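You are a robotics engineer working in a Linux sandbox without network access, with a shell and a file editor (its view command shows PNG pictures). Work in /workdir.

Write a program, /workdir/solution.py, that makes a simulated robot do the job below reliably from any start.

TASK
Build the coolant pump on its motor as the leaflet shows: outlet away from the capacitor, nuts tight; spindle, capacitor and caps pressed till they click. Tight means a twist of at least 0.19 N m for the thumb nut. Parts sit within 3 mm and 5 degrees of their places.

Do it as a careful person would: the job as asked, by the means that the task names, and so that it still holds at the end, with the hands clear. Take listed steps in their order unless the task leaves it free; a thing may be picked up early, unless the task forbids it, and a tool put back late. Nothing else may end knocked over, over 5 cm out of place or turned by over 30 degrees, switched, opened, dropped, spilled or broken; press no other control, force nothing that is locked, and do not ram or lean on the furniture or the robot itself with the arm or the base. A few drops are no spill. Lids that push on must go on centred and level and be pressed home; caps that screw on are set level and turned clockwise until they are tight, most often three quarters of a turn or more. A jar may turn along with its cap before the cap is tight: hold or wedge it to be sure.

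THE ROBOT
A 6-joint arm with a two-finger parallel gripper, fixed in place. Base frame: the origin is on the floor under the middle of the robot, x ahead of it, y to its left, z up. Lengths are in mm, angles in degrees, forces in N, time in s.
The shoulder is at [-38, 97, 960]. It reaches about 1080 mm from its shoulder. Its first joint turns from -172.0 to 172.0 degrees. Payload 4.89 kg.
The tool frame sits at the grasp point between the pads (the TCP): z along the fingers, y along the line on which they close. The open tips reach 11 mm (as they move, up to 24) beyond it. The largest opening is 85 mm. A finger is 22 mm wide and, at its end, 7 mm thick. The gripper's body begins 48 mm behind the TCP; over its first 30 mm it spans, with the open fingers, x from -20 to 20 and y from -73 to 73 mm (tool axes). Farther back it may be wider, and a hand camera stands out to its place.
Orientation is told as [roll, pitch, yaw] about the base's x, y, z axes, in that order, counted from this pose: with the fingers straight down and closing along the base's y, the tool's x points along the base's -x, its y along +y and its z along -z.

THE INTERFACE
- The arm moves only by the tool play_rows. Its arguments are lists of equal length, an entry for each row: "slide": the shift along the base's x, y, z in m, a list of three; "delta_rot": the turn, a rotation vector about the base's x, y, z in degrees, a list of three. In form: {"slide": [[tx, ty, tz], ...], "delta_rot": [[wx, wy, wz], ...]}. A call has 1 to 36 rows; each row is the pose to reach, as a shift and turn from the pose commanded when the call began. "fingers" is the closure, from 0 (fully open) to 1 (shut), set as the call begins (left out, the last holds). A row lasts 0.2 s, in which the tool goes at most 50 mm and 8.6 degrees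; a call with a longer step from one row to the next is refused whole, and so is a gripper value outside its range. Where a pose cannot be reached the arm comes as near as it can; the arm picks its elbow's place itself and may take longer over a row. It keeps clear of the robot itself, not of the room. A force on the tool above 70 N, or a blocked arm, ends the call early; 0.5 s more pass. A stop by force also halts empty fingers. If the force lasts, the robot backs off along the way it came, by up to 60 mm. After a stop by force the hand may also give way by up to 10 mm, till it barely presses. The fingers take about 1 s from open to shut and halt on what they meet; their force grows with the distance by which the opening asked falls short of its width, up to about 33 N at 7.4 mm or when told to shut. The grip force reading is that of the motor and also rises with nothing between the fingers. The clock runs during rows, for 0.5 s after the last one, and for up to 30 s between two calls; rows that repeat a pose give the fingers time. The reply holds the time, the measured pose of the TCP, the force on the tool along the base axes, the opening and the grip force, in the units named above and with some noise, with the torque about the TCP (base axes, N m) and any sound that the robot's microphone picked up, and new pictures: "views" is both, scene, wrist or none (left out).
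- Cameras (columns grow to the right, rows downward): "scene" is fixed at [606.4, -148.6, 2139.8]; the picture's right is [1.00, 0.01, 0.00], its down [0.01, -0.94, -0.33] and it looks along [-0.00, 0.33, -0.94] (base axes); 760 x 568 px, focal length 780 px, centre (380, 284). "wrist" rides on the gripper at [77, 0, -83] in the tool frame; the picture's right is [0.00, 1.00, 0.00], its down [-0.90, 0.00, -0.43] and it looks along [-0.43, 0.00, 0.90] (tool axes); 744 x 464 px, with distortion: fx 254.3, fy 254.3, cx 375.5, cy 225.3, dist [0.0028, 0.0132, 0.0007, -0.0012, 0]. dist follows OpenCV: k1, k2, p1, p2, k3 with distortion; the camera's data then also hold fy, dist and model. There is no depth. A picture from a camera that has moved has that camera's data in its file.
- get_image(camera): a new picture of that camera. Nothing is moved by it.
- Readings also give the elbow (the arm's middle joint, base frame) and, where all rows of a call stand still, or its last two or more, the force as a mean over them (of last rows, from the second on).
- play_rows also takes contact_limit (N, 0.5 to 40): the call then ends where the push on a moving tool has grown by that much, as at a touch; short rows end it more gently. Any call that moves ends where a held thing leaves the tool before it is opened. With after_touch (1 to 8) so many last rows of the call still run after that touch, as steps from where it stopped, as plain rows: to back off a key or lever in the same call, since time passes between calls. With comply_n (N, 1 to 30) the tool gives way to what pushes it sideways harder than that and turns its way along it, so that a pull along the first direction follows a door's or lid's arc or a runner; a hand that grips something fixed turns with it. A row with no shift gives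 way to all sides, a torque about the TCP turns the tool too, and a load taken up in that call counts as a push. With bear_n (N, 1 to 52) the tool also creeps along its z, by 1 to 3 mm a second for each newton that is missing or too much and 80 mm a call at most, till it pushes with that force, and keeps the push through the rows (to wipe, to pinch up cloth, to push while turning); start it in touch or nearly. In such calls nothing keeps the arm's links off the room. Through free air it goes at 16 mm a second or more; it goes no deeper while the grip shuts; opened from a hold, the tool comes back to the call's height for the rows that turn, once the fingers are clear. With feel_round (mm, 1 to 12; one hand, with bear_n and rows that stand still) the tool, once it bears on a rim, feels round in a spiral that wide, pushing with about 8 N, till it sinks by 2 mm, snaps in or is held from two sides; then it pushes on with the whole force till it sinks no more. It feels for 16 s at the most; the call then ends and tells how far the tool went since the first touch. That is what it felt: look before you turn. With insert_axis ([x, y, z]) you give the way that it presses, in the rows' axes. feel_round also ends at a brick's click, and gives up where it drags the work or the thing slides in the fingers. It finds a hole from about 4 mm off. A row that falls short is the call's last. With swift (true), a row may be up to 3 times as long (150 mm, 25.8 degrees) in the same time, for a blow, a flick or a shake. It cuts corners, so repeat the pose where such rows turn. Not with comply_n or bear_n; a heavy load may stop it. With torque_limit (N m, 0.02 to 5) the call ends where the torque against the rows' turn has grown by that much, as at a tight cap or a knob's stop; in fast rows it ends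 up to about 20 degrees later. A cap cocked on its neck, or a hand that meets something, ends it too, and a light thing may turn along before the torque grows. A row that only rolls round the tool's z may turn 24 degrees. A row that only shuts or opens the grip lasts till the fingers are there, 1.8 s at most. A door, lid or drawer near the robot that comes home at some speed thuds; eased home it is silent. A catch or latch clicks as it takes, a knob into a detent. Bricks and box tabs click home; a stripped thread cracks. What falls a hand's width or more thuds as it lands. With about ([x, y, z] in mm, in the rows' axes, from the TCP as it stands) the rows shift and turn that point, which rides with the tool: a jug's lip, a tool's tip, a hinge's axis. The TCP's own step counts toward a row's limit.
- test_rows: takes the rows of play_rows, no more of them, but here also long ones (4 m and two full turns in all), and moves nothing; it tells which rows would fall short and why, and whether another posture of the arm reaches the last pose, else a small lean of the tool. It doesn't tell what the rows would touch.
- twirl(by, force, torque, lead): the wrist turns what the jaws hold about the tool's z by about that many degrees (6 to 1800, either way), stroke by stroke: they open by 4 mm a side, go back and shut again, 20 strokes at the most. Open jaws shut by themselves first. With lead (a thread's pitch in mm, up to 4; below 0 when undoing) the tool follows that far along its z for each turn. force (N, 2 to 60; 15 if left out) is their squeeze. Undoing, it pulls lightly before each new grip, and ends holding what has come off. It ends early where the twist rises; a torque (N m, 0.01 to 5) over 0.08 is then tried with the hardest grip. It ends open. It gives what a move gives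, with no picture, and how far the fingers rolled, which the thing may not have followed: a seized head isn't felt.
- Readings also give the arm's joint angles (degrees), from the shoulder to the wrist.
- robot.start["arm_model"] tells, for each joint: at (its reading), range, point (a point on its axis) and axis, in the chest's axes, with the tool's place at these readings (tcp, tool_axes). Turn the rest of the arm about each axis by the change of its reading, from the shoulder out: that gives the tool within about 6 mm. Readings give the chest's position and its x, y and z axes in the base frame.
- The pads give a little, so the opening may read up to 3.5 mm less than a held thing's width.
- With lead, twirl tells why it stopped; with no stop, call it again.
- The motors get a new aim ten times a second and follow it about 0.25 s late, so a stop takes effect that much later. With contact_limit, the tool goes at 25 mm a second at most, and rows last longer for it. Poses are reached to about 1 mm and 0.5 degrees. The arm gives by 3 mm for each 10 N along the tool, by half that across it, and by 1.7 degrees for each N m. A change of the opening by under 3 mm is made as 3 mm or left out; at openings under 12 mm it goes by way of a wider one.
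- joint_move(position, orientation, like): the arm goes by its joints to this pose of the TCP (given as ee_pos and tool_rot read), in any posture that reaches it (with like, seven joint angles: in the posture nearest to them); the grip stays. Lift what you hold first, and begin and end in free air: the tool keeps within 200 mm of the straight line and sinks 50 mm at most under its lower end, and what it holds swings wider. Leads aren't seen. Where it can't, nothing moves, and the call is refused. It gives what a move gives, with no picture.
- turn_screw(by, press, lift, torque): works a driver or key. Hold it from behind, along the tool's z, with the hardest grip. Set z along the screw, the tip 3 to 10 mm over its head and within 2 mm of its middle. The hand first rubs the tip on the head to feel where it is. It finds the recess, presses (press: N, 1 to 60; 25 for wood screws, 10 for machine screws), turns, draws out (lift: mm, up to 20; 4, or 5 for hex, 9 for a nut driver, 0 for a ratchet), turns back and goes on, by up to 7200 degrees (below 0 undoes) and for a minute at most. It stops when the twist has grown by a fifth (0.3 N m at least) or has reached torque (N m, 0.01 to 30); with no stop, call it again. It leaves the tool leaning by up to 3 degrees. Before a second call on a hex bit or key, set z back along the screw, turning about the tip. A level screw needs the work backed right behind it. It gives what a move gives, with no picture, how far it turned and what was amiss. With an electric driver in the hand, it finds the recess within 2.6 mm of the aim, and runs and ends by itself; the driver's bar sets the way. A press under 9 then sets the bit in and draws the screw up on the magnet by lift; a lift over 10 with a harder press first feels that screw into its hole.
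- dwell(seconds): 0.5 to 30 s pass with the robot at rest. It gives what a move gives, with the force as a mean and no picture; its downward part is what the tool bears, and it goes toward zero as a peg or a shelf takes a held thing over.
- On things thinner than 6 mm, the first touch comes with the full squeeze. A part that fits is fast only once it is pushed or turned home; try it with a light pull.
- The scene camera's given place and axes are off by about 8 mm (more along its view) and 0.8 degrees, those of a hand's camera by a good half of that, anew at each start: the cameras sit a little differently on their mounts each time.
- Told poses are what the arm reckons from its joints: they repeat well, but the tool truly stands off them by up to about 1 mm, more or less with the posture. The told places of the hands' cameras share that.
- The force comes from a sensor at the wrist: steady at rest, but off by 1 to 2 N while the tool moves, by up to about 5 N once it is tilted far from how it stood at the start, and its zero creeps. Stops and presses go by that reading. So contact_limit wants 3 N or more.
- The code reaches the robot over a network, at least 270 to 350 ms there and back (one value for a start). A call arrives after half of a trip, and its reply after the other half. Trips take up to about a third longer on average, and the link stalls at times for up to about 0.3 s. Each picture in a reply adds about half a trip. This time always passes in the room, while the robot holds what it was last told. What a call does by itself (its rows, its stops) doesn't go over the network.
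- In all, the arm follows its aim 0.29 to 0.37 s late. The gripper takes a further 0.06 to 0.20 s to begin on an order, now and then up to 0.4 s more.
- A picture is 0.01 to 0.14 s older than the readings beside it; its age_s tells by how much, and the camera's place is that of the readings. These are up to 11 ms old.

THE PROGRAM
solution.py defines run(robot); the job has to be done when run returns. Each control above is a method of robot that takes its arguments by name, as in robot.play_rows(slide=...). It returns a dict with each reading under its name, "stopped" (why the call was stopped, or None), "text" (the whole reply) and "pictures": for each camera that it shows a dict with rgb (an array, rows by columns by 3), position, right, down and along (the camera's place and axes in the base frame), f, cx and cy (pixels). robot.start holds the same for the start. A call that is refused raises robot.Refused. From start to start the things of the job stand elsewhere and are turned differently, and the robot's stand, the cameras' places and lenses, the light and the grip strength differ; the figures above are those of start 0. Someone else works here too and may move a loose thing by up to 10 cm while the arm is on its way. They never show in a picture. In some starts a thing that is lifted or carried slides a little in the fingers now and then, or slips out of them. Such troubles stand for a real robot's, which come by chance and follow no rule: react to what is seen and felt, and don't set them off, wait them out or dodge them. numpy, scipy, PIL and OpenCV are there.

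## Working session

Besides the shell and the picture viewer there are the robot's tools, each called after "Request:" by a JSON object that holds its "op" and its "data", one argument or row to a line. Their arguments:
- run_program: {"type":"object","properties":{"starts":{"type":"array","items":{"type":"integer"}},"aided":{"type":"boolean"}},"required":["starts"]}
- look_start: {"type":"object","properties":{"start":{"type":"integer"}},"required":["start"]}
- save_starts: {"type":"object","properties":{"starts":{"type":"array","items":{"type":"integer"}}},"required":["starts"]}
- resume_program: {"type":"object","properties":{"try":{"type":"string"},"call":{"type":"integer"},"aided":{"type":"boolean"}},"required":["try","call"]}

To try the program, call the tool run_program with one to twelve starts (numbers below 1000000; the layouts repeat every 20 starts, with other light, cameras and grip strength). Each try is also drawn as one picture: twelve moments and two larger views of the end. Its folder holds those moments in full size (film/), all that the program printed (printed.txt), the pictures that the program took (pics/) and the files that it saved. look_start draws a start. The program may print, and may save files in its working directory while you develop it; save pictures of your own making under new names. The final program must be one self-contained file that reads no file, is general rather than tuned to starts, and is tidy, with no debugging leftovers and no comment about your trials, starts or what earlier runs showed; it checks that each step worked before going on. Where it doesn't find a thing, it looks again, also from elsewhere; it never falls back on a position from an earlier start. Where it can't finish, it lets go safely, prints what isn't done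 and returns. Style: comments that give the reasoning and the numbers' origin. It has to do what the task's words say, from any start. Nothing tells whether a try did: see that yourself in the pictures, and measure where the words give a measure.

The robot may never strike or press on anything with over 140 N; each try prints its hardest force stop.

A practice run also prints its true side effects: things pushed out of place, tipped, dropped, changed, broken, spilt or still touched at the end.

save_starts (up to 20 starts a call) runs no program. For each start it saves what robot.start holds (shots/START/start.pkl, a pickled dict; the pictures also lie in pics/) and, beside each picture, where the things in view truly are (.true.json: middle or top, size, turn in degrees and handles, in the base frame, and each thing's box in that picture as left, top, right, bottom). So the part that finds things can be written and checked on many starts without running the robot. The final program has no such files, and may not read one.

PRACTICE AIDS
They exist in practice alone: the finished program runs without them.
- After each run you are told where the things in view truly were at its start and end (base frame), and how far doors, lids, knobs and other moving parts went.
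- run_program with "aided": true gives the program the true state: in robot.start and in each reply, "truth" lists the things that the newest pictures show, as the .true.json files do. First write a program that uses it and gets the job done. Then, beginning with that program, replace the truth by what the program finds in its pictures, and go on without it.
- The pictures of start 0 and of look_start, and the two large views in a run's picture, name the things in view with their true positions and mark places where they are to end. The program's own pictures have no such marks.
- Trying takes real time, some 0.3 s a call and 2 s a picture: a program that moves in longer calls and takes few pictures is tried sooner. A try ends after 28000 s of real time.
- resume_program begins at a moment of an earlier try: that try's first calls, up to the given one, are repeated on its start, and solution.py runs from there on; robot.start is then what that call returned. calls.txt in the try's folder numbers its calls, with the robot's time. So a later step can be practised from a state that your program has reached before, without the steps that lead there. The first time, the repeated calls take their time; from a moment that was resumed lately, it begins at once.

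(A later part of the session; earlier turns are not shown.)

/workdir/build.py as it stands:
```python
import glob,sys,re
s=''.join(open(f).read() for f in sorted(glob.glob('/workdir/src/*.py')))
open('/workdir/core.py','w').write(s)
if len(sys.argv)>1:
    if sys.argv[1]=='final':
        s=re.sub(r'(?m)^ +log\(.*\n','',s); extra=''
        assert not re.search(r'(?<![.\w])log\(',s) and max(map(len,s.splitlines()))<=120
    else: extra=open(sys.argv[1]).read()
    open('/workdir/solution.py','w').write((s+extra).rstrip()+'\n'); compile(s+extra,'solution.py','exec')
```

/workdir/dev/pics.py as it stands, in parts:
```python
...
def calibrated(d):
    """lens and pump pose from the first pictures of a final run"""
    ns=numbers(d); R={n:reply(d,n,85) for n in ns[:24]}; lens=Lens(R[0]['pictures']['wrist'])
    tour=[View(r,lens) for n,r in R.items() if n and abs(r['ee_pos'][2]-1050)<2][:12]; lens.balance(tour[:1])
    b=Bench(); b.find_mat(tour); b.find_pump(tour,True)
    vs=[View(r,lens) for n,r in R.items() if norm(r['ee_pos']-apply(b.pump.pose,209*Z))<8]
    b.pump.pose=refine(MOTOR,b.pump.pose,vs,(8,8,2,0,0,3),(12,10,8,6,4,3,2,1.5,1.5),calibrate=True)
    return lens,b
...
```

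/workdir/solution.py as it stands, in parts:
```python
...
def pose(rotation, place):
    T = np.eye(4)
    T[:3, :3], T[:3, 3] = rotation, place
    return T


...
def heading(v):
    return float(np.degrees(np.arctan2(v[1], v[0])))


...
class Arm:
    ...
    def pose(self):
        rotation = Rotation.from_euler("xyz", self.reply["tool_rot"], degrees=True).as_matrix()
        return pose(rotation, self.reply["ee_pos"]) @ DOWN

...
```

```bash
cd /workdir && cat src/c_shapes.py src/d_vision.py
```

```text
# ---------------------------------------------------------------------------
# The shapes of things, measured from close pictures (mm; origin at the middle of the foot, z up)
# ---------------------------------------------------------------------------

BENCH = 740.0        # nominal height of the bench; the motor's pictures refine it
BOARD = 10.0         # thickness of the two parts boards
FLANGE = 104.0       # the motor's flange, over the bench
STUD_TOP = 153.0
STUDS = [(35.36 * a, 35.36 * b) for a, b in ((1, 1), (-1, -1), (1, -1), (-1, 1))]   # crosswise, on a 100 mm circle
SOCKET_X = -90.0     # the capacitor's socket, from the motor's axis; the outlet is to point the other way
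SOCKET_TOP = 94.0
OUTLET_X = 70.0      # the casing's outlet, from its axis
LUG_TOP = 40.0
PORT_TOP = 73.0


MAT, GREY, DARK, YELLOW, RED = range(5)      # classes of colour


class Shape:
    """A kind of thing. A part is taken by the width grip, between the two heights of one of its bands; from straight
    above, the fingertips go down to the height tips. A ring that is pinched by its wall has that wall at offset."""

    def __init__(self, name, solids, colours=(), grip=0.0, bands=(), tips=0.0, offset=0.0, is_round=True):
        self.name, self.solids, self.colours, self.is_round = name, solids, colours, is_round
        self.grip, self.bands, self.tips, self.offset = grip, bands, tips, offset
        self.hull = np.vstack([s.corners() for s in solids])
        self.height = self.hull[:, 2].max()
        self.middle = np.array([0, 0, self.height / 2])
        self.radius = np.linalg.norm(self.hull - self.middle, axis=1).max()
        self.pitch = float(np.clip(self.radius / 14, 1.0, 6.0))      # spacing of the points along its edges
        self.thin = min(self.height, grip) <= 6     # only held if the fingertips stand on whatever it lies on

    def looks_like(self, other):
        return bool(set(self.colours) & set(other.colours))

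    def core(self):
        """Points all through it, and their distances from its skin (below 0 inside)."""
        low, high = self.hull.min(0), self.hull.max(0)
        P = np.vstack([self.hull, (low + high) / 2 + grid(*(span(half, self.pitch) for half in (high - low) / 2))])
        depth = distance_to(self.solids, np.eye(4), P)
        return P[depth < 1], depth[depth < 1]


CAN = Shape("magnet can", [Ring(17.7, 0, 30, 16, drawn="BS"), Ring(16, 0, 2, drawn=""), Ring(29, 30, 36, 15.9),
                           Ring(25.2, 36, 39.8, 22.1, drawn="Tt"), Ring(9.2, 2, 7.5, 4.8, drawn="Tt")],
            [YELLOW], grip=58, bands=[(30, 36)], tips=31.0)
SPINDLE = Shape("spindle", [Ring(3, 0, 6, drawn="BS"), Ring(5.5, 6, 9), Ring(3, 9, 56.5, drawn="TS")],
                [GREY], grip=6, bands=[(46, 56), (32, 42), (18, 28)], tips=42.0)
WASHER = Shape("thrust washer", [Ring(9, 0, 3, 3.8)], [RED], grip=18, bands=[(0, 3)], tips=-0.5)
IMPELLER = Shape("impeller", [Ring(14.5, 0, 27, 3, drawn="BSb"), Ring(21.1, 27, 29, 3, drawn="B"),
                              Ring(8.6, 29, 36.3, 3, drawn="Tt")], [GREY, DARK], grip=42, bands=[(27, 33)], tips=26.5)
SEAL = Shape("seal", [Ring(29, 1.2, 2.3, 25.4, drawn="Tt")], [RED], grip=5.6, bands=[(0, 3.5)], tips=-1.5, offset=26.3)
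OUTLET = [Box((36, -8, 12), (OUTLET_X, 8, 28)), Ring(10.3, 12.5, PORT_TOP, at=(OUTLET_X, 0))]
CASING = Shape("casing", [Ring(37, 0, 38), Ring(10.3, 38, PORT_TOP, drawn="TS")] + OUTLET
               + [Ring(9.4, 0, LUG_TOP, 3.35, at) for at in STUDS],
               [DARK], grip=20.6, bands=[(52, 73)], tips=46.0, is_round=False)
NUT = Shape("thumb nut", [Ring(12.5, 5.3, 15, 2.85), Ring(6.7, 0, 5.3, 2.85, drawn="BSb")],
            [YELLOW], grip=25, bands=[(5.3, 15)], tips=6.0)
CAP = Shape("port cap", [Ring(14, 0, 13.5, 11, drawn="BSb"), Ring(14, 13.5, 15.7, drawn="TS")],
            [YELLOW], grip=28, bands=[(0, 15.7)], tips=3.0)
# The black band lies nearer to the capacitor's top, as the leaflet draws it.
CAPACITOR = Shape("capacitor", [Ring(12.4, 0.6, 28.3, drawn="BS"), Ring(12.4, 28.3, 40, drawn="TBS"),
                                Ring(12.4, 40, 57.2, drawn="TS")], [GREY, DARK], grip=25, tips=36.0,
                  bands=[(32, 52), (18, 38), (3, 20)])

MOTOR = Shape("motor", [Ring(60, 94, FLANGE, 20.2, drawn="TBt"), Ring(41, 8, 93.5, 18.8, drawn="t"),
                        Box((-105, -74.7, 0), (75, 74.7, 8), True), Box((-110, -22, 40), (-40, 22, 76.2), True),
                        Ring(17, 76.2, SOCKET_TOP, 14, (SOCKET_X, 0), "Tt"),
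                        Box((-98, -68, 0), (68, 68, 12))]       # things on the base plate lie 4 mm over its rim
              + [Ring(2.8, FLANGE, STUD_TOP, at=at, drawn="S") for at in STUDS], is_round=False)

# The board with the small parts: two cups, the seal's bridge, a pin and three posts.
WASHER_POSTS, SPINDLE_POST, SEAL_BRIDGE = [(60, -75), (0, -75)], (60, -15), (-45, 60)
KIT_BOARD = Shape("parts board", [Box((-100, -110, 0), (100, 110, BOARD), True), Ring(22, BOARD, 42, 18.5, (50, 60)),
                                  Ring(16.5, BOARD, 20, 13.3, (-65, -50)), Ring(2.5, BOARD, 20, at=(-5, -10), drawn=""),
                                  Box((-82, 52, BOARD), (-8, 68, 20), True), Ring(11.5, 20, 24, 0, SEAL_BRIDGE, "T")]
                  + [Ring(6.5, BOARD, 19.5, 0, at, "") for at in WASHER_POSTS]
                  + [Ring(6.5, BOARD, 19.5, 3.3, SPINDLE_POST, "")], is_round=False)
STOCK = ([(WASHER, (*at, 19.7)) for at in WASHER_POSTS]
         + [(SPINDLE, (*SPINDLE_POST, 13.8)), (SEAL, (*SEAL_BRIDGE, 20))])
BARE_BOARD = Shape("second board", [Box((-110, -120, 0), (110, 120, BOARD), True)], is_round=False)
# The leaflet is an A3 sheet that leans back by 28 degrees; steps of 30 mm stand for the slope.
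LEAFLET = Shape("leaflet", [Box((-225, z * np.tan(np.radians(28)), z), (225, 195, z + 30)) for z in range(0, 270, 30)]
                + [Box((-212, -0.5, -1), (212, 0.5, 0.5), True)],
                is_round=False)


PALM = Box((-20, -73, -110), (20, 73, -48))


def fingertip(width):
    """How far the tips reach beyond the TCP: the fingers swing on 57.5 mm links, from 11 mm when open to 24."""
    return 11.0 + np.sqrt(57.5 ** 2 - (width / 2 - 5.5) ** 2) - 44.0


def fingers(width):
    """Pad, back and knuckle of both fingers, in the tool frame."""
    tip, w = fingertip(width), width / 2
    return [box for s in (-1, 1) for box in (Box((-11, s * w, tip - 38), (11, s * (w + 7.5), tip)),
                                             Box((-8, s * w, tip - 38), (8, s * (w + 14), tip - 7)),
                                             Box((-19, s * w, tip - 64), (19, s * (w + 34), tip - 37)))]


@functools.lru_cache(maxsize=None)
def hand_points(width):
    """Points over the hand, and the room to leave round each: none at the pads, more on the rougher outline."""
    side = 64 + width / 8
    body = [Box((-20, -side, -110), (20, side, -48)),
            Box((62, -16, -135), (99, 16, -76)),          # the camera with its bracket
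            Box((-57, -19, -125), (-30, 19, -88))]        # the box across from it
    boxes = zip(fingers(width) + body, (3.5, 6, 7) * 2 + (8,) * 3, (0, 1, 3) * 2 + (4,) * 3)
    points = [(box.skin(pitch), room) for box, pitch, room in boxes]
    return np.vstack([p for p, _ in points]), np.concatenate([np.full(len(p), room) for p, room in points])


class Thing:
    """A shape at a pose. doubt (mm) is how far off that pose may be, and is kept clear round it."""

    def __init__(self, shape, T, doubt=0.0, stock=False):
        self.shape, self.pose, self.doubt = shape, T, doubt
        self.share = self.evidence = 0.0        # how well it fitted the pictures
        self.stock = stock                      # whether it stands in its place on the parts board

    @property
    def middle(self):
        return apply(self.pose, self.shape.middle)

    @property
    def sure(self):
        """True fits gather 3 to 20 times the part's radius as evidence; chance fits hardly reach 2.5 times."""
        return self.evidence > 2.5 * self.shape.radius

    def distance(self, P):
        return distance_to(self.shape.solids, self.pose, P) - self.doubt

    def hides(self, P, eye):
        return hidden_by(self.shape.solids, self.pose, P, eye)

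    def may_hide(self, centre, radius, eye):
        """A quick test by bounding balls: can it be in the way to anything in that ball?"""
        way = eye - centre
        nearest = centre + way * np.clip((self.middle - centre) @ way / (way @ way), 0, 1)
        return norm(nearest - self.middle) < self.shape.radius + radius


# ---------------------------------------------------------------------------
# Pictures and the fitting of shapes to them
# ---------------------------------------------------------------------------

# The wrist camera's nominal pose in the tool frame (x right, y down, z along its view).
NOMINAL_MOUNT = shift(77, 0, -83) @ turn(-25.5 * Y) @ turn(90 * Z)
MAT_COLOUR = np.array([83.5, 100.0, 75.5])      # the bench's mat, when the boards look neutral grey
PLAIN_EDGE = 0.12                               # change of brightness per pixel at which an edge counts half


class Lens:
    """The wrist camera. Its mount is some 5 mm off the told one, so all views share one that is refined."""

    def __init__(self, picture):
        self.matrix = np.array([[picture["f"], 0, picture["cx"] - 0.5],
                                [0, picture.get("fy", picture["f"]), picture["cy"] - 0.5], [0, 0, 1]])
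        self.size = picture["rgb"].shape[1::-1]
        self.straight = cv2.initUndistortRectifyMap(self.matrix, np.array(picture.get("dist", np.zeros(5)), float),
                                                    None, self.matrix, self.size, cv2.CV_32FC1)
        self.frame = grown(cv2.remap(np.ones(self.size[::-1], np.uint8), *self.straight, cv2.INTER_NEAREST), -4)
        self.mount = NOMINAL_MOUNT.copy()
        self.gains = np.ones(3, np.float32)

    def balance(self, views):
        """Take the colour cast out by the green mat, which is the commonest greenish colour."""
        rgb = np.vstack([view.image[::4, ::4].reshape(-1, 3) for view in views]) + 2
        green = np.log(rgb[:, 1] ** 2 / (rgb[:, 0] * rgb[:, 2]))
        counts, bins = np.histogram(green, np.arange(0.18, 1.0, 0.02))
        commonest = bins[np.argmax(ndimage.gaussian_filter1d(counts * 1.0, 2))] + 0.01
        self.gains = (MAT_COLOUR / np.median(rgb[np.abs(green - commonest) < 0.06], 0)).astype(np.float32)


def sample(image, pixels):
    """The image's values at an (n, m, 2) array of pixels."""
    pixels = np.asarray(pixels, np.float32)
    return cv2.remap(image, pixels[..., 0], pixels[..., 1], cv2.INTER_LINEAR, borderMode=cv2.BORDER_REPLICATE)


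def grown(mask, pixels):
    """The mask widened by so many pixels, or narrowed if that is below 0."""
    disc = cv2.getStructuringElement(cv2.MORPH_ELLIPSE, (2 * abs(pixels) + 1,) * 2)
    return (cv2.dilate if pixels > 0 else cv2.erode)(mask.astype(np.uint8), disc, borderValue=0) > 0


def filled(size, pixels):
    """The mask of the pixels' convex hull."""
    mask = np.zeros(size, np.uint8)
    if len(pixels):
        cv2.fillConvexPoly(mask, cv2.convexHull(np.clip(pixels, -3e4, 3e4).round().astype(np.int32)), 1)
    return mask > 0


def oriented_edges(image):
    """For eight directions, how near each pixel is to a plain edge across that direction (0 to 1)."""
    gx, gy = (cv2.Sobel(image, -1, *order, scale=1 / 8) for order in ((1, 0), (0, 1)))
    xx, xy, yy = (cv2.transform(product, np.ones((1, 3))) for product in (gx * gx, gx * gy, gy * gy))
    square = xx + yy + 1e-6
    contrast = square / (cv2.transform(image, np.ones((1, 3)) / 3) + 25) ** 2
    strength = contrast / (contrast + PLAIN_EDGE ** 2)
    maps = []
    for a in np.arange(8) * np.pi / 8:
        c, s = float(np.cos(a)), float(np.sin(a))
        across = xx * c * c + 2 * xy * c * s + yy * s * s
        before, after = (cv2.warpAffine(across, np.array([[1, 0, k * c], [0, 1, k * s]]), across.shape[::-1])
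                         for k in (-1, 1))
        ridge = strength * np.square(np.square(across / square)) * (across >= np.maximum(before, after))
        maps.append(cv2.GaussianBlur(cv2.dilate(ridge, np.ones((3, 3))), (0, 0), 0.9))
    return np.minimum(np.array(maps) * 1.1, 1)


def direction_bins(normals):
    return np.rint(np.arctan2(normals[:, 1], normals[:, 0]) / np.pi * 8).astype(int) % 8


class View:
    """One wrist picture, freed of its distortion, with the pose of the tool that took it."""

    def __init__(self, reply, lens):
        picture = reply["pictures"]["wrist"]
        self.lens, self.hand = lens, fingers(float(reply["gripper_width"])) + [PALM]
        self.held = None        # the part in the hand, where it hides things
        # The picture's axes are told more finely than tool_rot is.
        axes = Rotation.from_matrix(np.c_[picture["right"], picture["down"], picture["along"]]).as_matrix()
        self.tool = pose(axes @ NOMINAL_MOUNT[:3, :3].T, reply["ee_pos"])
        smooth = cv2.GaussianBlur(picture["rgb"].astype(np.float32), (0, 0), 0.7)
        self.image = cv2.remap(smooth, *lens.straight, cv2.INTER_CUBIC, borderMode=cv2.BORDER_REPLICATE).clip(0, 255)

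    @property
    def camera(self):
        return self.tool @ self.lens.mount

    @property
    def eye(self):
        return self.camera[:3, 3]

    def project(self, P):
        P = apply(inverse(self.camera), P) @ self.lens.matrix.T
        return P[..., :2] / np.maximum(P[..., 2:], 1.0)

    def shows(self, P):
        """Which points lie in the picture and not behind the hand?"""
        u, v = self.project(P).clip(0, np.array(self.lens.size) - 1).astype(int).T
        shown = self.lens.frame[v, u] & ~hidden_by(self.hand, self.tool, P, self.eye)
        return shown & ~self.held.hides(P, self.eye) if self.held else shown

    def outline(self, solids, T):
        """The pixels that the solids cover."""
        mask = np.zeros(self.lens.frame.shape, bool)
        for solid in solids:
            P = apply(T, solid.corners())
            if apply(inverse(self.camera), P)[:, 2].max() > 0:
                mask |= filled(mask.shape, self.project(P))
        return mask

    def free(self, others=()):
        """The pixels in which neither the hand nor one of the other things is seen."""
        mask = self.lens.frame & ~grown(self.outline(self.hand, self.tool), 12)
        for other in [*others, *filter(None, [self.held])]:
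            mask &= ~grown(self.outline(other.shape.solids, other.pose), 3)
        return mask

    def edge_maps(self):
        return (oriented_edges(self.image) * 255).astype(np.uint8)

    def colours(self):
        """The class of each pixel. As logarithms, red over green and green over blue are -0.16 and 0.25 on the mat,
        0 and 0 on grey, 0.2 and 0.4 or more on brass and yellow, 0.5 or more and 0.15 to 0.6 on the red parts. The 12
        that is added keeps the grain of black things from counting as colour."""
        rgb = cv2.GaussianBlur(self.image, (0, 0), 0.8) * self.lens.gains
        r, g, b = np.moveaxis(np.log(rgb + 12), 2, 0)
        classes = np.where(rgb[..., 1] < 50, DARK, GREY).astype(np.uint8)
        classes[(r - g < -0.07) & (g - b > 0.11) & (rgb[..., 1] > 28)] = MAT
        classes[(r - b > 0.27) & (r - g > 0.03) & (rgb[..., 0] > 35)] = YELLOW
        classes[(r - g > np.clip(1.3 * (g - b), 0.27, 0.42)) & (rgb[..., 0] > 24)] = RED
        return classes


class Plan:
    """A square of the bench seen from above, in cells; its rows run along y."""

    def __init__(self, centre, half, cell):
        self.cell, self.count = cell, 2 * int(np.ceil(half / cell)) + 1
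        self.corner = np.array(centre[:2], float) - cell * (self.count // 2)
        self.xy = self.corner + cell * np.moveaxis(np.mgrid[:self.count, :self.count][::-1], 0, 2)

    def within(self, outline):
        """The cells inside a convex outline."""
        return filled((self.count,) * 2, (outline[:, 0] - self.corner) / self.cell)

    def lay(self, view, image, z):
        """A picture of that view, laid on the level plane at that height."""
        plane = np.array([[self.cell, 0, self.corner[0]], [0, self.cell, self.corner[1]], [0, 0, z], [0, 0, 1]])
        homography = view.lens.matrix @ inverse(view.camera)[:3] @ plane
        return cv2.warpPerspective(image.astype(np.float32), homography, (self.count,) * 2,
                                   flags=cv2.INTER_LINEAR | cv2.WARP_INVERSE_MAP)

    def weight(self, view, mask, z):
        """How much the view tells of each cell: nothing off the mask or lower than 30 degrees over the plane."""
        steep = (view.eye[2] - z) / np.hypot(np.linalg.norm(self.xy - view.eye[:2], axis=2), view.eye[2] - z)
        ahead = (self.xy - view.eye[:2]) @ view.camera[:2, 2] + (z - view.eye[2]) * view.camera[2, 2] > 0
        return ((self.lay(view, mask, z) > 0.99) * ahead * (steep > 0.5) * steep ** 3).astype(np.float32)


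def visible_edges(solids, T, view, pitch, others=()):
    """Points on the edges of the solids that the view shows (their own frame), and the normals in the picture."""
    eye = apply(inverse(T), view.eye)
    pieces = [piece for s in solids for piece in s.edges(eye, pitch)]
    P, tangent = np.vstack([p for p, _ in pieces]), np.vstack([t for _, t in pieces])
    world = apply(T, P)
    keep = view.shows(world) & ~hidden_by(solids, T, world, view.eye)
    for other in others:
        if other.may_hide(T[:3, 3], np.linalg.norm(P, axis=1).max(), view.eye):
            keep &= ~other.hides(world, view.eye)
    P, tangent = P[keep], tangent[keep]
    way = unit(view.project(apply(T, P + 0.1 * tangent)) - view.project(apply(T, P)))
    return P, way[:, ::-1] * (1, -1)


def find_edges(view, pixels, normals, reach):
    """Along each normal, the offset of the likeliest edge within reach (pixels) and its strength (0 to 1)."""
    steps = np.arange(-np.ceil(reach * 2) - 2, np.ceil(reach * 2) + 3) * 0.5
    line = pixels[:, None] + steps[None, :, None] * normals[:, None]
    aside = (normals[:, ::-1] * (1, -1))[:, None]
    colour = sum(sample(view.image, line + k * aside) for k in (-1, 0, 1)) / 3
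    slope = np.linalg.norm(colour[:, 2:] - colour[:, :-2], axis=2)
    # Contrast counts against brightness, so that edges on black parts count too; it saturates at a plain edge.
    contrast = slope[:, 1:-1] / (colour[:, 2:-2].mean(2) + 25)
    peak = (slope[:, 1:-1] >= slope[:, :-2]) & (slope[:, 1:-1] > slope[:, 2:])
    strength = peak * contrast ** 2 / (contrast ** 2 + PLAIN_EDGE ** 2)
    best = np.argmax(strength * np.exp(-0.5 * (steps[2:-2] / (0.7 * reach)) ** 2), axis=1)
    rows = np.arange(len(best))
    before, at, after = (slope[rows, best + k] for k in (0, 1, 2))
    fine = np.clip(0.5 * (before - after) / np.minimum(before - 2 * at + after, -1e-6), -0.5, 0.5)
    return steps[best + 2] + 0.5 * fine, strength[rows, best]


def match(shape, T, views, others=()):
    """How well the shape's edges lie on edges of the pictures: the share that does, and the evidence (mm of edge
    found, less 0.4 of all that should show), which also tells a richer true pose from a plainer false one."""
    found = []
    for view in views:
        P, normals = visible_edges(shape.solids, T, view, shape.pitch, others)
        if len(P):
            offset, strength = find_edges(view, view.project(apply(T, P)), normals, 1.5)
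            found.append(strength * np.exp(-0.5 * (offset / 0.8) ** 2))
    if sum(map(len, found)) < 8:
        return 0.0, -np.inf
    found = np.concatenate(found)
    due = {CAN: 0.3, SPINDLE: 0.35}.get(shape, 0.4)     # the can's inner rims are faint, and so is white on grey
    return float(found.mean()), float((found - due).sum() * shape.pitch)


def refine(shape, T, views, spread, reaches=(4, 3, 2, 1.5, 1.5), frame=np.eye(3), others=(), calibrate=False):
    """Draw the shape's edges onto those of the pictures. spread tells how far the pose may be off: three shifts (mm)
    and three turns (degrees) along the axes of frame. With calibrate, the camera's mount is fitted as well."""
    spread = np.r_[np.maximum(spread, 1e-3), (5, 5, 5, 1, 1, 1) if calibrate else ()]
    total = np.zeros(len(spread))
    for reach in reaches:
        middle = apply(T, shape.middle)
        rows, offsets, strengths = [np.zeros((0, len(spread)))], [[]], [[]]
        for view in views:
            P, normals = visible_edges(shape.solids, T, view, shape.pitch, others)
            if not len(P):
                continue
            world = apply(T, P)
            pixels = view.project(world)
            offset, strength = find_edges(view, pixels, normals, reach)
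            # Pixels along the normal for each mm that a point moves.
            gain = np.stack([((view.project(world + 0.01 * a) - pixels) * normals).sum(1) * 100 for a in (X, Y, Z)], 1)
            row = [gain @ frame, np.radians(np.cross(world - middle, gain)) @ frame]
            if calibrate:
                axes = view.camera[:3, :3]
                row += [-gain @ axes, -np.radians(np.cross(world - view.eye, gain)) @ axes]
            rows.append(np.hstack(row))
            offsets.append(offset)
            strengths.append(strength)
        J, offset, strength = np.vstack(rows), np.concatenate(offsets), np.concatenate(strengths)
        step = np.zeros(len(spread))
        for _ in range(3):
            weight = strength / (1 + ((offset - J @ step) / (0.35 * reach)) ** 2)
            step = np.linalg.solve(J.T @ (J * weight[:, None]) + np.diag(spread ** -2),
                                   J.T @ (weight * offset) - total * spread ** -2)
        total += step
        T = shift(*(middle + frame @ step[:3])) @ turn(frame @ step[3:6]) @ shift(*-middle) @ T
        if calibrate:
            views[0].lens.mount = views[0].lens.mount @ shift(*step[6:9]) @ turn(step[9:])
    return T


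def search(shape, poses, shifts, views, others=()):
    """For each pose, the shift at which its edges fit best. Gives (evidence, pose) pairs, the best first."""
    results = []
    for T in poses:
        middle, score = apply(T, shape.middle), np.zeros(len(shifts))
        for view in views:
            P, normals = visible_edges(shape.solids, T, view, 2 * shape.pitch, others)
            maps = view.edge_maps
            # Small shifts move the whole outline alike.
            slid = (view.project(middle + shifts) - view.project(middle))[:, None] + view.project(apply(T, P))
            u, v = (np.clip(np.rint(slid[..., k]).astype(int), 0, maps.shape[2 - k] - 1) for k in (0, 1))
            score += maps[direction_bins(normals), v, u].sum(1) / 255 - 0.3 * len(P)
        results.append((score.max(), moved(T, shifts[score.argmax()])))
    return sorted(results, key=lambda r: -r[0])


def sweep(shape, views, masks, centre, half, yaws, mat):
    """Look for a large thing in a square, well inside the mat's outline. Its level rims are sought among the edges
    of the pictures, laid on the planes of those rims. Gives (evidence, pose) for each yaw, the best first."""
    cell = 4.0
    pieces = [piece for solid in shape.solids for piece in solid.edges(1e5 * Z, 4.0)]
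    P, tangent = np.vstack([p for p, _ in pieces]), np.vstack([t for _, t in pieces])
    keep = (tangent[:, 2] == 0) & ~hidden_by(shape.solids, np.eye(4), P, 1e5 * Z)
    P, tangent = P[keep], tangent[keep]
    border = int(np.linalg.norm(P[:, :2], axis=1).max() / cell) + 2
    plan = Plan(centre, half + border * cell, cell)
    planes = {}
    for z in [z for z in set(P[:, 2]) if np.mean(P[:, 2] == z) > 0.08]:
        edges, weights = 0, 0.05
        for view, mask in zip(views, masks):
            weight = plan.weight(view, mask, BENCH + z)
            if weight.any():
                smooth = cv2.GaussianBlur(view.image, (0, 0), 400 / (view.eye[2] - BENCH - z))
                edges = edges + (oriented_edges(plan.lay(view, smooth, BENCH + z)) - 0.3) * weight
                weights = weights + weight
        planes[z] = edges / weights + np.zeros((8, plan.count, plan.count), np.float32)
    results, inner = [], plan.count - 2 * border
    off_mat = ~grown(plan.within(mat), -12)[border:-border, border:-border]
    for yaw in yaws:
        R, score = turn(yaw * Z), off_mat * np.float32(-1e3)
        cells = np.rint(apply(R, P)[:, :2] / cell).astype(int) + border
        for (i, j), z, k in zip(cells, P[:, 2], direction_bins(np.cross(apply(R, tangent), Z))):
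            if z in planes:
                score += planes[z][k, j:j + inner, i:i + inner]
        j, i = np.unravel_index(score.argmax(), score.shape)
        results.append((score[j, i], shift(*plan.xy[j + border, i + border], BENCH) @ R))
    return sorted(results, key=lambda r: -r[0])
```

```bash
cd /workdir && cat src/i_job.py
```

```text
# ---------------------------------------------------------------------------
# The job
# ---------------------------------------------------------------------------

LOOSE, PUSH, CLICK, THREAD = range(4)       # kinds of fit


class Step:
    """A part and its place on the pump. Heights are those of the part's foot over the bench: it enters at entry,
    is let go at release and is home at seat. Where it needs a push, the fingertips give that, opened by tips."""

    def __init__(self, shape, fit, entry, seat, at=(0, 0), release=None, tips=0):
        self.shape, self.fit, self.entry, self.seat, self.at, self.tips = shape, fit, entry, seat, at, tips
        self.release = seat if release is None else release


SPINDLE_TOP = 134.3
# The leaflet's order. The first washer and the seal are let go where the fingers can follow no farther, and fall
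# into place; a nut rests on the top of its stud.
STEPS = ([Step(CAN, LOOSE, FLANGE, 74.0, tips=40),
          Step(SPINDLE, CLICK, 83.4, 77.4),
          Step(WASHER, LOOSE, SPINDLE_TOP, 86.5, release=117.0),
          Step(IMPELLER, PUSH, SPINDLE_TOP, 89.5, tips=11),
          Step(WASHER, LOOSE, SPINDLE_TOP, 125.8),
          Step(SEAL, LOOSE, SPINDLE_TOP, 110.0, release=128.5),
          Step(CASING, PUSH, STUD_TOP, FLANGE + 0.5)]
         + [Step(NUT, THREAD, STUD_TOP, FLANGE + LUG_TOP, at, release=152.0) for at in STUDS]
         + [Step(CAP, CLICK, FLANGE + PORT_TOP, 165.0, (x, 0)) for x in (0, OUTLET_X)]
         + [Step(CAPACITOR, CLICK, SOCKET_TOP, 80.0, (SOCKET_X, 0))])
# Where a part is offered again when it meets the rim. The fits have 0.7 to 1 mm of play.
PECKS = [0 * X] + [radius * level(a) for radius, turns in ((1.0, (0, 180, 90, 270)), (1.7, range(45, 405, 60)))
                   for a in turns]


class Fitter(Handler):
    def __init__(self, robot):
        super().__init__(robot)
        self.bench.wanted = [step.shape for step in STEPS]
        self.built = MOTOR          # the pump with the parts that are done
        self.offered = False        # whether the step's part may be in its place on the pump
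        self.entered = False        # whether it was felt to go into that place
        self.fast = False           # whether it was felt to come home

    def expect(self, step, height):
        """Reckon with the step's part on the pump, at that height; None takes it off again."""
        solids = [] if height is None else [solid.shifted(*step.at, height) for solid in step.shape.solids]
        self.bench.pump.shape = Shape("pump", self.built.solids + solids, is_round=False)

    def place(self, step, height, spin=0.0):
        """The pose of the step's part at that height over its seat."""
        return self.bench.pump.pose @ shift(*step.at, height) @ turn(spin * Z)

    def foot(self, part):
        """The height over the bench of a part that has that pose in the tool frame."""
        return (inverse(self.bench.pump.pose) @ self.arm.pose @ part)[2, 3]

    def spins(self, step, grip, width, things, least):
        """The turns of the part about its axis that leave the hand room at the pump, each with its cost."""
        found = {}
        for spin in range(0, 360, 15) if step.shape.is_round or not width else (0,):
            low, high = (self.place(step, z, spin) @ grip for z in (step.release + 3, self.ceiling - BENCH + 45))
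            room = self.clearance(low, width, things, loaded=False)
            if room.min() > least and self.arm.reaches(high):
                found[spin] = crowding(room) + 2 * max(-room.min(), 0) + self.twist(low) / 400
        return found

    def direct_grip(self, step, part):
        """The best grip with which the part can go straight to the pump, as (cost, grip). The two long parts can
        be fitted with a slanted one."""
        things, width = self.bench.others(part), opening(part.shape)
        found = self.grips(part, span({SPINDLE: 30, CAPACITOR: 55}.get(part.shape, 0), 5))
        found = [(cost + more, grip) for cost, grip, _ in found[:8]
                 for more in self.spins(step, grip, width, things, 0).values()]
        return min(found, key=lambda entry: entry[0], default=(np.inf, None))

    def fetch(self, step):
        """Get the part into the hand so that it can be fitted. One that lies on its side, upside down, cramped or
        at the end of the arm's reach is first set down better, turned by a right angle at a time."""
        part = None
        for moves in range(6):
            part = self.find(step.shape, part)
            cost, grip = self.direct_grip(step, part)
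            # A grip costs about 1 for each thing that the fingers come close to, and 3 for a slant.
            found = [(cost - 3, grip, None, None)]
            rests = {goal: extra for goal, extra in RESTS.items() if goal < lean(part.pose) + 45}
            rests = SPINDLE_RESTS if step.shape is SPINDLE else rests
            for goal, extra in rests.items() if cost > 4.5 + 2 * moves else ():
                if extra < min(entry[0] for entry in found):
                    found += [(c + extra, *rest, goal) for c, *rest in self.grips(part, span(180, 5), goal)[:1]]
            cost, grip, tilt, goal = min(found, key=lambda entry: entry[0])
            if cost == np.inf:
                self.drag(part)
                continue
            if self.pick(part, grip) and goal is None:
                return
            part = self.set_down(self.grasp_tilt if goal is None else tilt, goal)
        raise Trouble(f"the {step.shape.name} could not be set upright")

    def hover(self, step, grip, width):
        """Bring the hand to where the part, held by grip(), is 10 mm over its entry. The pump may be moved at any
        time, so it is found again from above everything, and from there. Gives the part's spin."""
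        bench, spin, barred = self.bench, None, set()
        for _ in range(10):
            things = bench.others(bench.pump) + [Thing(self.built, bench.pump.pose, 1)]
            spins = self.spins(step, grip(), width, things, -1.5)
            if spin not in spins.keys() - barred:
                spin = min(spins.keys() - barred, key=spins.get, default=None)
            if spin is None:
                raise Trouble("there is no room for the hand at the pump")
            T, before = self.place(step, step.entry + 10, spin) @ grip(), bench.pump.pose
            near = norm((T - self.arm.aim)[:2, 3]) < 60 and norm(turn_between(T, self.arm.aim)) < 20
            views = self.looks([T if near else moved(T, max(self.ceiling - self.lowest(T), 30) * Z)])
            if not views:
                barred.add(spin)
                continue
            if self.held and not self.check_hold(views[0]):
                raise Trouble(f"the {step.shape.name} has slid in the fingers")
            bench.follow_pump(views)
            if near and norm((bench.pump.pose - before)[:3, 3]) < 3:
                return spin
        raise Trouble("the hand did not get to its place over the pump")

    def insert(self, step):
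        """Lower the held part into its place, as far as a grip can push it, and let go."""
        arm, held = self.arm, self.held
        self.offered, arm.clicked = True, False
        spin = self.hover(step, lambda: inverse(held.pose), opening(step.shape))
        push = 14 if step.fit in (PUSH, CLICK) else 4       # the pads hold about 20 N along the part
        inside = max(step.entry - 3.5, step.release + 0.7)
        for peck in PECKS:
            arm.settle(moved(self.place(step, step.entry + 4, spin), peck) @ inverse(held.pose))
            for height, row in ((max(step.entry - 4, step.release), 1.0), (step.release, 2.0)):
                way = height - push / STIFFNESS - (inverse(self.bench.pump.pose) @ arm.aim @ held.pose)[2, 3]
                touched = way < -0.1 and arm.slide(moved(arm.aim, way * Z), row, contact_limit=push)
                log('lower', touched, self.foot(held.pose), arm.force, 'off', (inverse(self.place(step, 0)) @ arm.pose @ held.pose)[:2, 3], arm.clicked)
                if touched:
                    break
            if self.foot(held.pose) < inside or arm.clicked:
                break
        else:
            raise Trouble(f"the {step.shape.name} does not go in")
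        self.entered = True
        self.expect(step, self.foot(held.pose) if step.fit in (PUSH, CLICK) else step.seat)
        if step.shape is NUT:
            self.tighten()
        if step.shape is SEAL:
            arm.slide(moved(arm.aim, 0.7 * Z))
        self.let_go(max(arm.width, opening(step.shape) - 2))

    def tighten(self):
        """Turn the nut between the fingers till it is tight. The studs have a pitch of 1.25 mm, and a nut goes down
        by 8 mm. The twist asked for lies above the task's 0.19 N m by twice the noise of its reading."""
        for _ in range(5):
            stop = self.arm.call("twirl", by=1440, torque=0.25, lead=1.25, force=20)
            log('twirl', stop, self.arm.reply['fingers rolled'], self.foot(np.eye(4)), self.arm.reply['moment'])
            if stop:
                break
        self.fast = "rose to the torque" in stop

    def retighten(self, step, nut):
        """Take hold of a nut that is on its stud, and tighten it."""
        grip, height = straight_grip(nut), nut.pose[2, 3] - self.bench.pump.pose[2, 3]
        self.arm.set_fingers(opening(NUT))
        spin = self.hover(step, lambda: grip, opening(NUT))
        if self.arm.slide(self.place(step, height, spin) @ grip, 3.0, contact_limit=4):
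            raise Trouble("the fingers met something beside the nut")
        self.tighten()
        self.let_go(self.arm.width)

    def press(self, step):
        """Push the part home with the fingertips, harder and harder. Push fits take up to 45 N."""
        arm = self.arm
        grip = shift(z=step.shape.height + fingertip(step.tips)) @ DOWN
        arm.set_fingers(step.tips)
        spin = self.hover(step, lambda: grip, step.tips)
        zero, arm.clicked = arm.force[2], False
        # If the tips meet nothing, the part is not there.
        self.offered = arm.slide(self.place(step, step.seat - 6, spin) @ grip, 2.0, contact_limit=4)
        for _ in range(16 if self.offered else 0):
            force, height = arm.force[2] - zero, self.foot(inverse(grip))
            log('push', force, height, arm.width, arm.clicked)
            # A part that clicks lies only 1 mm higher before it does; without the sound, only the full force tells.
            self.fast = -3 < height - step.seat < 1.7 and force > (50 if step.fit == CLICK else 20)
            if self.fast or step.fit == CLICK and arm.clicked or force > 50 or height < step.seat - 4:
                break
            # The arm's give turns each mm into 2 to 3.3 N, so the push stays well under the robot's stop at 70 N.
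            arm.slide(moved(arm.aim, -np.clip((53 - force) / 3.3, 1, 4) * Z), 2.0)
        self.expect(step, self.foot(inverse(grip)) if self.offered else None)
        arm.slide(moved(arm.pose, 2 * Z), 5.0)
        # Under the push, open tips may have closed in on the spindle.
        self.let_go(step.tips and step.tips + 9)

    def centre_seal(self):
        """The seal is as wide as the can's flange under it, so closing the fingers on both, along the pump's
        two axes, slides it off the lip on which it has caught."""
        arm = self.arm
        arm.set_fingers(CAN.grip + 16)
        for spin in (0, 90):
            low = [self.bench.pump.pose @ shift(z=FLANGE + 3 + fingertip(CAN.grip)) @ turn((spin + half) * Z) @ DOWN
                   for half in (0, 180)]
            T = min(low, key=self.twist)
            self.goto(moved(T, 55 * Z))
            if arm.slide(T, 3.0, contact_limit=4):
                raise Trouble("the fingers met something beside the seal")
            arm.set_fingers(CAN.grip - 1)
            self.let_go(CAN.grip + 16)
        self.fast = True

    def locate(self, step):
        """The step's part as two pictures show it on the pump, from the side and from above, or None."""
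        bench, shape = self.bench, step.shape
        for _ in range(3):
            top = apply(self.place(step, max(step.entry + shape.height, bench.pump.shape.height) + 45), 0 * Z)
            yaw = lean_and_yaw(self.arm.aim)[1] if tilt_of(self.arm.aim) < 10 else self.facing(top)
            views = [self.look(self.arm.within_reach(pointing_down(yaw, top) @ shift(*offset)))
                     for offset in ((0, 20, 0), (-70, -20, 0))]
            before = bench.pump.pose
            bench.follow_pump(views)
            if norm((bench.pump.pose - before)[:3, 3]) < 3:
                break
        others = [Thing(self.built, bench.pump.pose)]
        poses = [self.place(step, z) for z in np.arange(step.seat, step.entry + 4, 3.0)]
        aside = span(8 if shape is SEAL else 2, 1)
        poses = [T for _, T in search(shape, poses, grid(aside, aside, span(1, 1)), views, others)[:3]]
        if shape is SEAL:       # the can under it has edges just like its own, so it is sought by its colour too
            poses.append(max((moved(self.place(step, step.seat + z), (x, y, 0))
                              for x, y, z in grid(span(10, 2), span(10, 2), (0, 3, 7))),
                             key=lambda T: own_colour(shape, T, views, others)))
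        poses += [refine(shape, T, views, (1, 1, 2, 2, 2, 1), (3, 2, 1.5, 1.5), others=others) for T in poses]
        part = Thing(shape, max(poses, key=lambda T: match(shape, T, views, others)[1] + (shape is SEAL)
                                * 500 * own_colour(shape, T, views, others)))
        part.share, colour = match(shape, part.pose, views, others)[0], own_colour(shape, part.pose, views, others)
        log('locate', (inverse(self.place(step, step.seat)) @ part.pose)[:3, 3], lean(part.pose), part.share, colour)
        # Colour tells most parts from the pump: an empty place shows none of theirs, while a washer in the can's shadow
        # may show as little as a third. Those that are grey like the pump have to be felt as well, in any case.
        there = colour > 0.15 if self.entered else colour > 0.3 and part.share > 0.2
        self.expect(step, part.pose[2, 3] - bench.pump.pose[2, 3] if there else None)
        return part if there else None

    def finish(self, step, part):
        """Do what the part on the pump still needs. True if that is nothing."""
        off = (inverse(self.place(step, step.seat)) @ part.pose)[:3, 3]
        # In shares of the 3 mm and 5 degrees that are allowed. Pictures tell that to about a third, and touch better.
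        astray = max(norm(off[:2]) / 3, abs(off[2]) / 3, lean(part.pose) / 5)
        if astray < (1.4 if self.fast or step.fit == CLICK and self.arm.clicked else 0.75 * (step.fit == LOOSE)):
            return True
        if step.shape is WASHER:        # it is on the spindle; if it has stuck there, the next part takes it along
            return True
        if step.shape is SEAL:
            self.centre_seal()
        elif step.shape is NUT:
            self.retighten(step, part)
        else:
            self.press(step)
        return False

    def recover(self, step, again):
        """Get clear of whatever has gone wrong, set down what is still held, and look at everything anew.
        If that has failed once, the looking comes first."""
        if not self.gripping:
            if self.held:
                self.fell = np.r_[apply(self.arm.pose @ self.held.pose, step.shape.middle)[:2], BENCH]
            self.held = None
            self.arm.set_fingers(self.arm.width + 4)
        self.retreat()
        if self.held:
            if again:
                self.survey(step.shape)
            self.set_down(self.grasp_tilt)
        self.survey(step.shape)

    def do(self, step):
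        """Fit one part, and see that it is in its place."""
        self.offered = self.entered = self.fast = False
        self.fell, self.missed, self.slides = None, [], 0
        troubles, mends, lost = 0, 0, int(self.bench.pump is None)
        while troubles < 10 and mends < 8:
            try:
                if lost:
                    self.recover(step, lost > 1)
                    lost = 0
                elif self.held:
                    self.insert(step)
                elif self.offered and (part := self.locate(step)):
                    if self.finish(step, part):
                        self.expect(step, step.seat)
                        self.built = self.bench.pump.shape
                        self.bench.wanted.remove(step.shape)
                        return
                    mends += 1
                else:
                    if self.entered:
                        print(f"{step.shape.name}: it is not in its place on the pump")
                    troubles += self.offered
                    self.offered = self.entered = self.fast = False
                    self.fetch(step)
            except (Trouble, ValueError) as trouble:        # a ValueError: pictures that left nothing to fit
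                print(f"{step.shape.name}: {trouble}")
                log('TROUBLE', repr(trouble))
                troubles, lost = troubles + 1, lost + 1
        raise Trouble(f"the {step.shape.name} could not be fitted")

    def stand_clear(self):
        """Put down what is still held, on the mat if there is a way, and take the hand up out of the work."""
        arm = self.arm
        with contextlib.suppress(Trouble, ValueError):
            if self.gripping:
                self.retreat()
                self.set_down(self.grasp_tilt)
        with contextlib.suppress(Trouble):
            if self.gripping:
                arm.slide(moved(arm.aim, (BENCH - self.lowest(arm.aim) - 5) * Z), 3.0, contact_limit=3)
        with contextlib.suppress(Trouble):
            self.held = None
            arm.set_fingers(arm.width + 8)
            self.retreat()
            arm.slide(arm.within_reach(moved(arm.aim, max(SURVEY_HEIGHT - arm.aim[2, 3], 0) * Z)))


def run(robot):
    fitter = Fitter(robot)
    try:
        for step in STEPS:
            fitter.do(step)
        print("The pump is built.")
    except Exception as trouble:        # whatever it was, the hand is to let go safely
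        print(f"Stopped: {trouble}. Not fitted: {', '.join(shape.name for shape in fitter.bench.wanted)}.")
    finally:
        fitter.stand_clear()
```

```bash
cd /workdir && cp solution.py bak/solution_040_check.py && python3 build.py && cat > dev/t70.py <<'EOF'
from dev.pics import *
d=sys.argv[1]
lens,b=calibrated(d)
print(b.pump.pose[:3,3], heading(b.pump.pose[:3,0]))
EOF
python3 -m dev.t70 040_start150; cat runs/040_start150/printed.txt | head -60; ls runs/040_start150; cmp solution.py bak/solution_040.py
```

```text
[523.42 451.86 740.36] -45.07934162235108
capacitor: it is not in its place on the pump
The pump is built.
calls.txt
film
film.png
pics
printed.txt
solution.py
```

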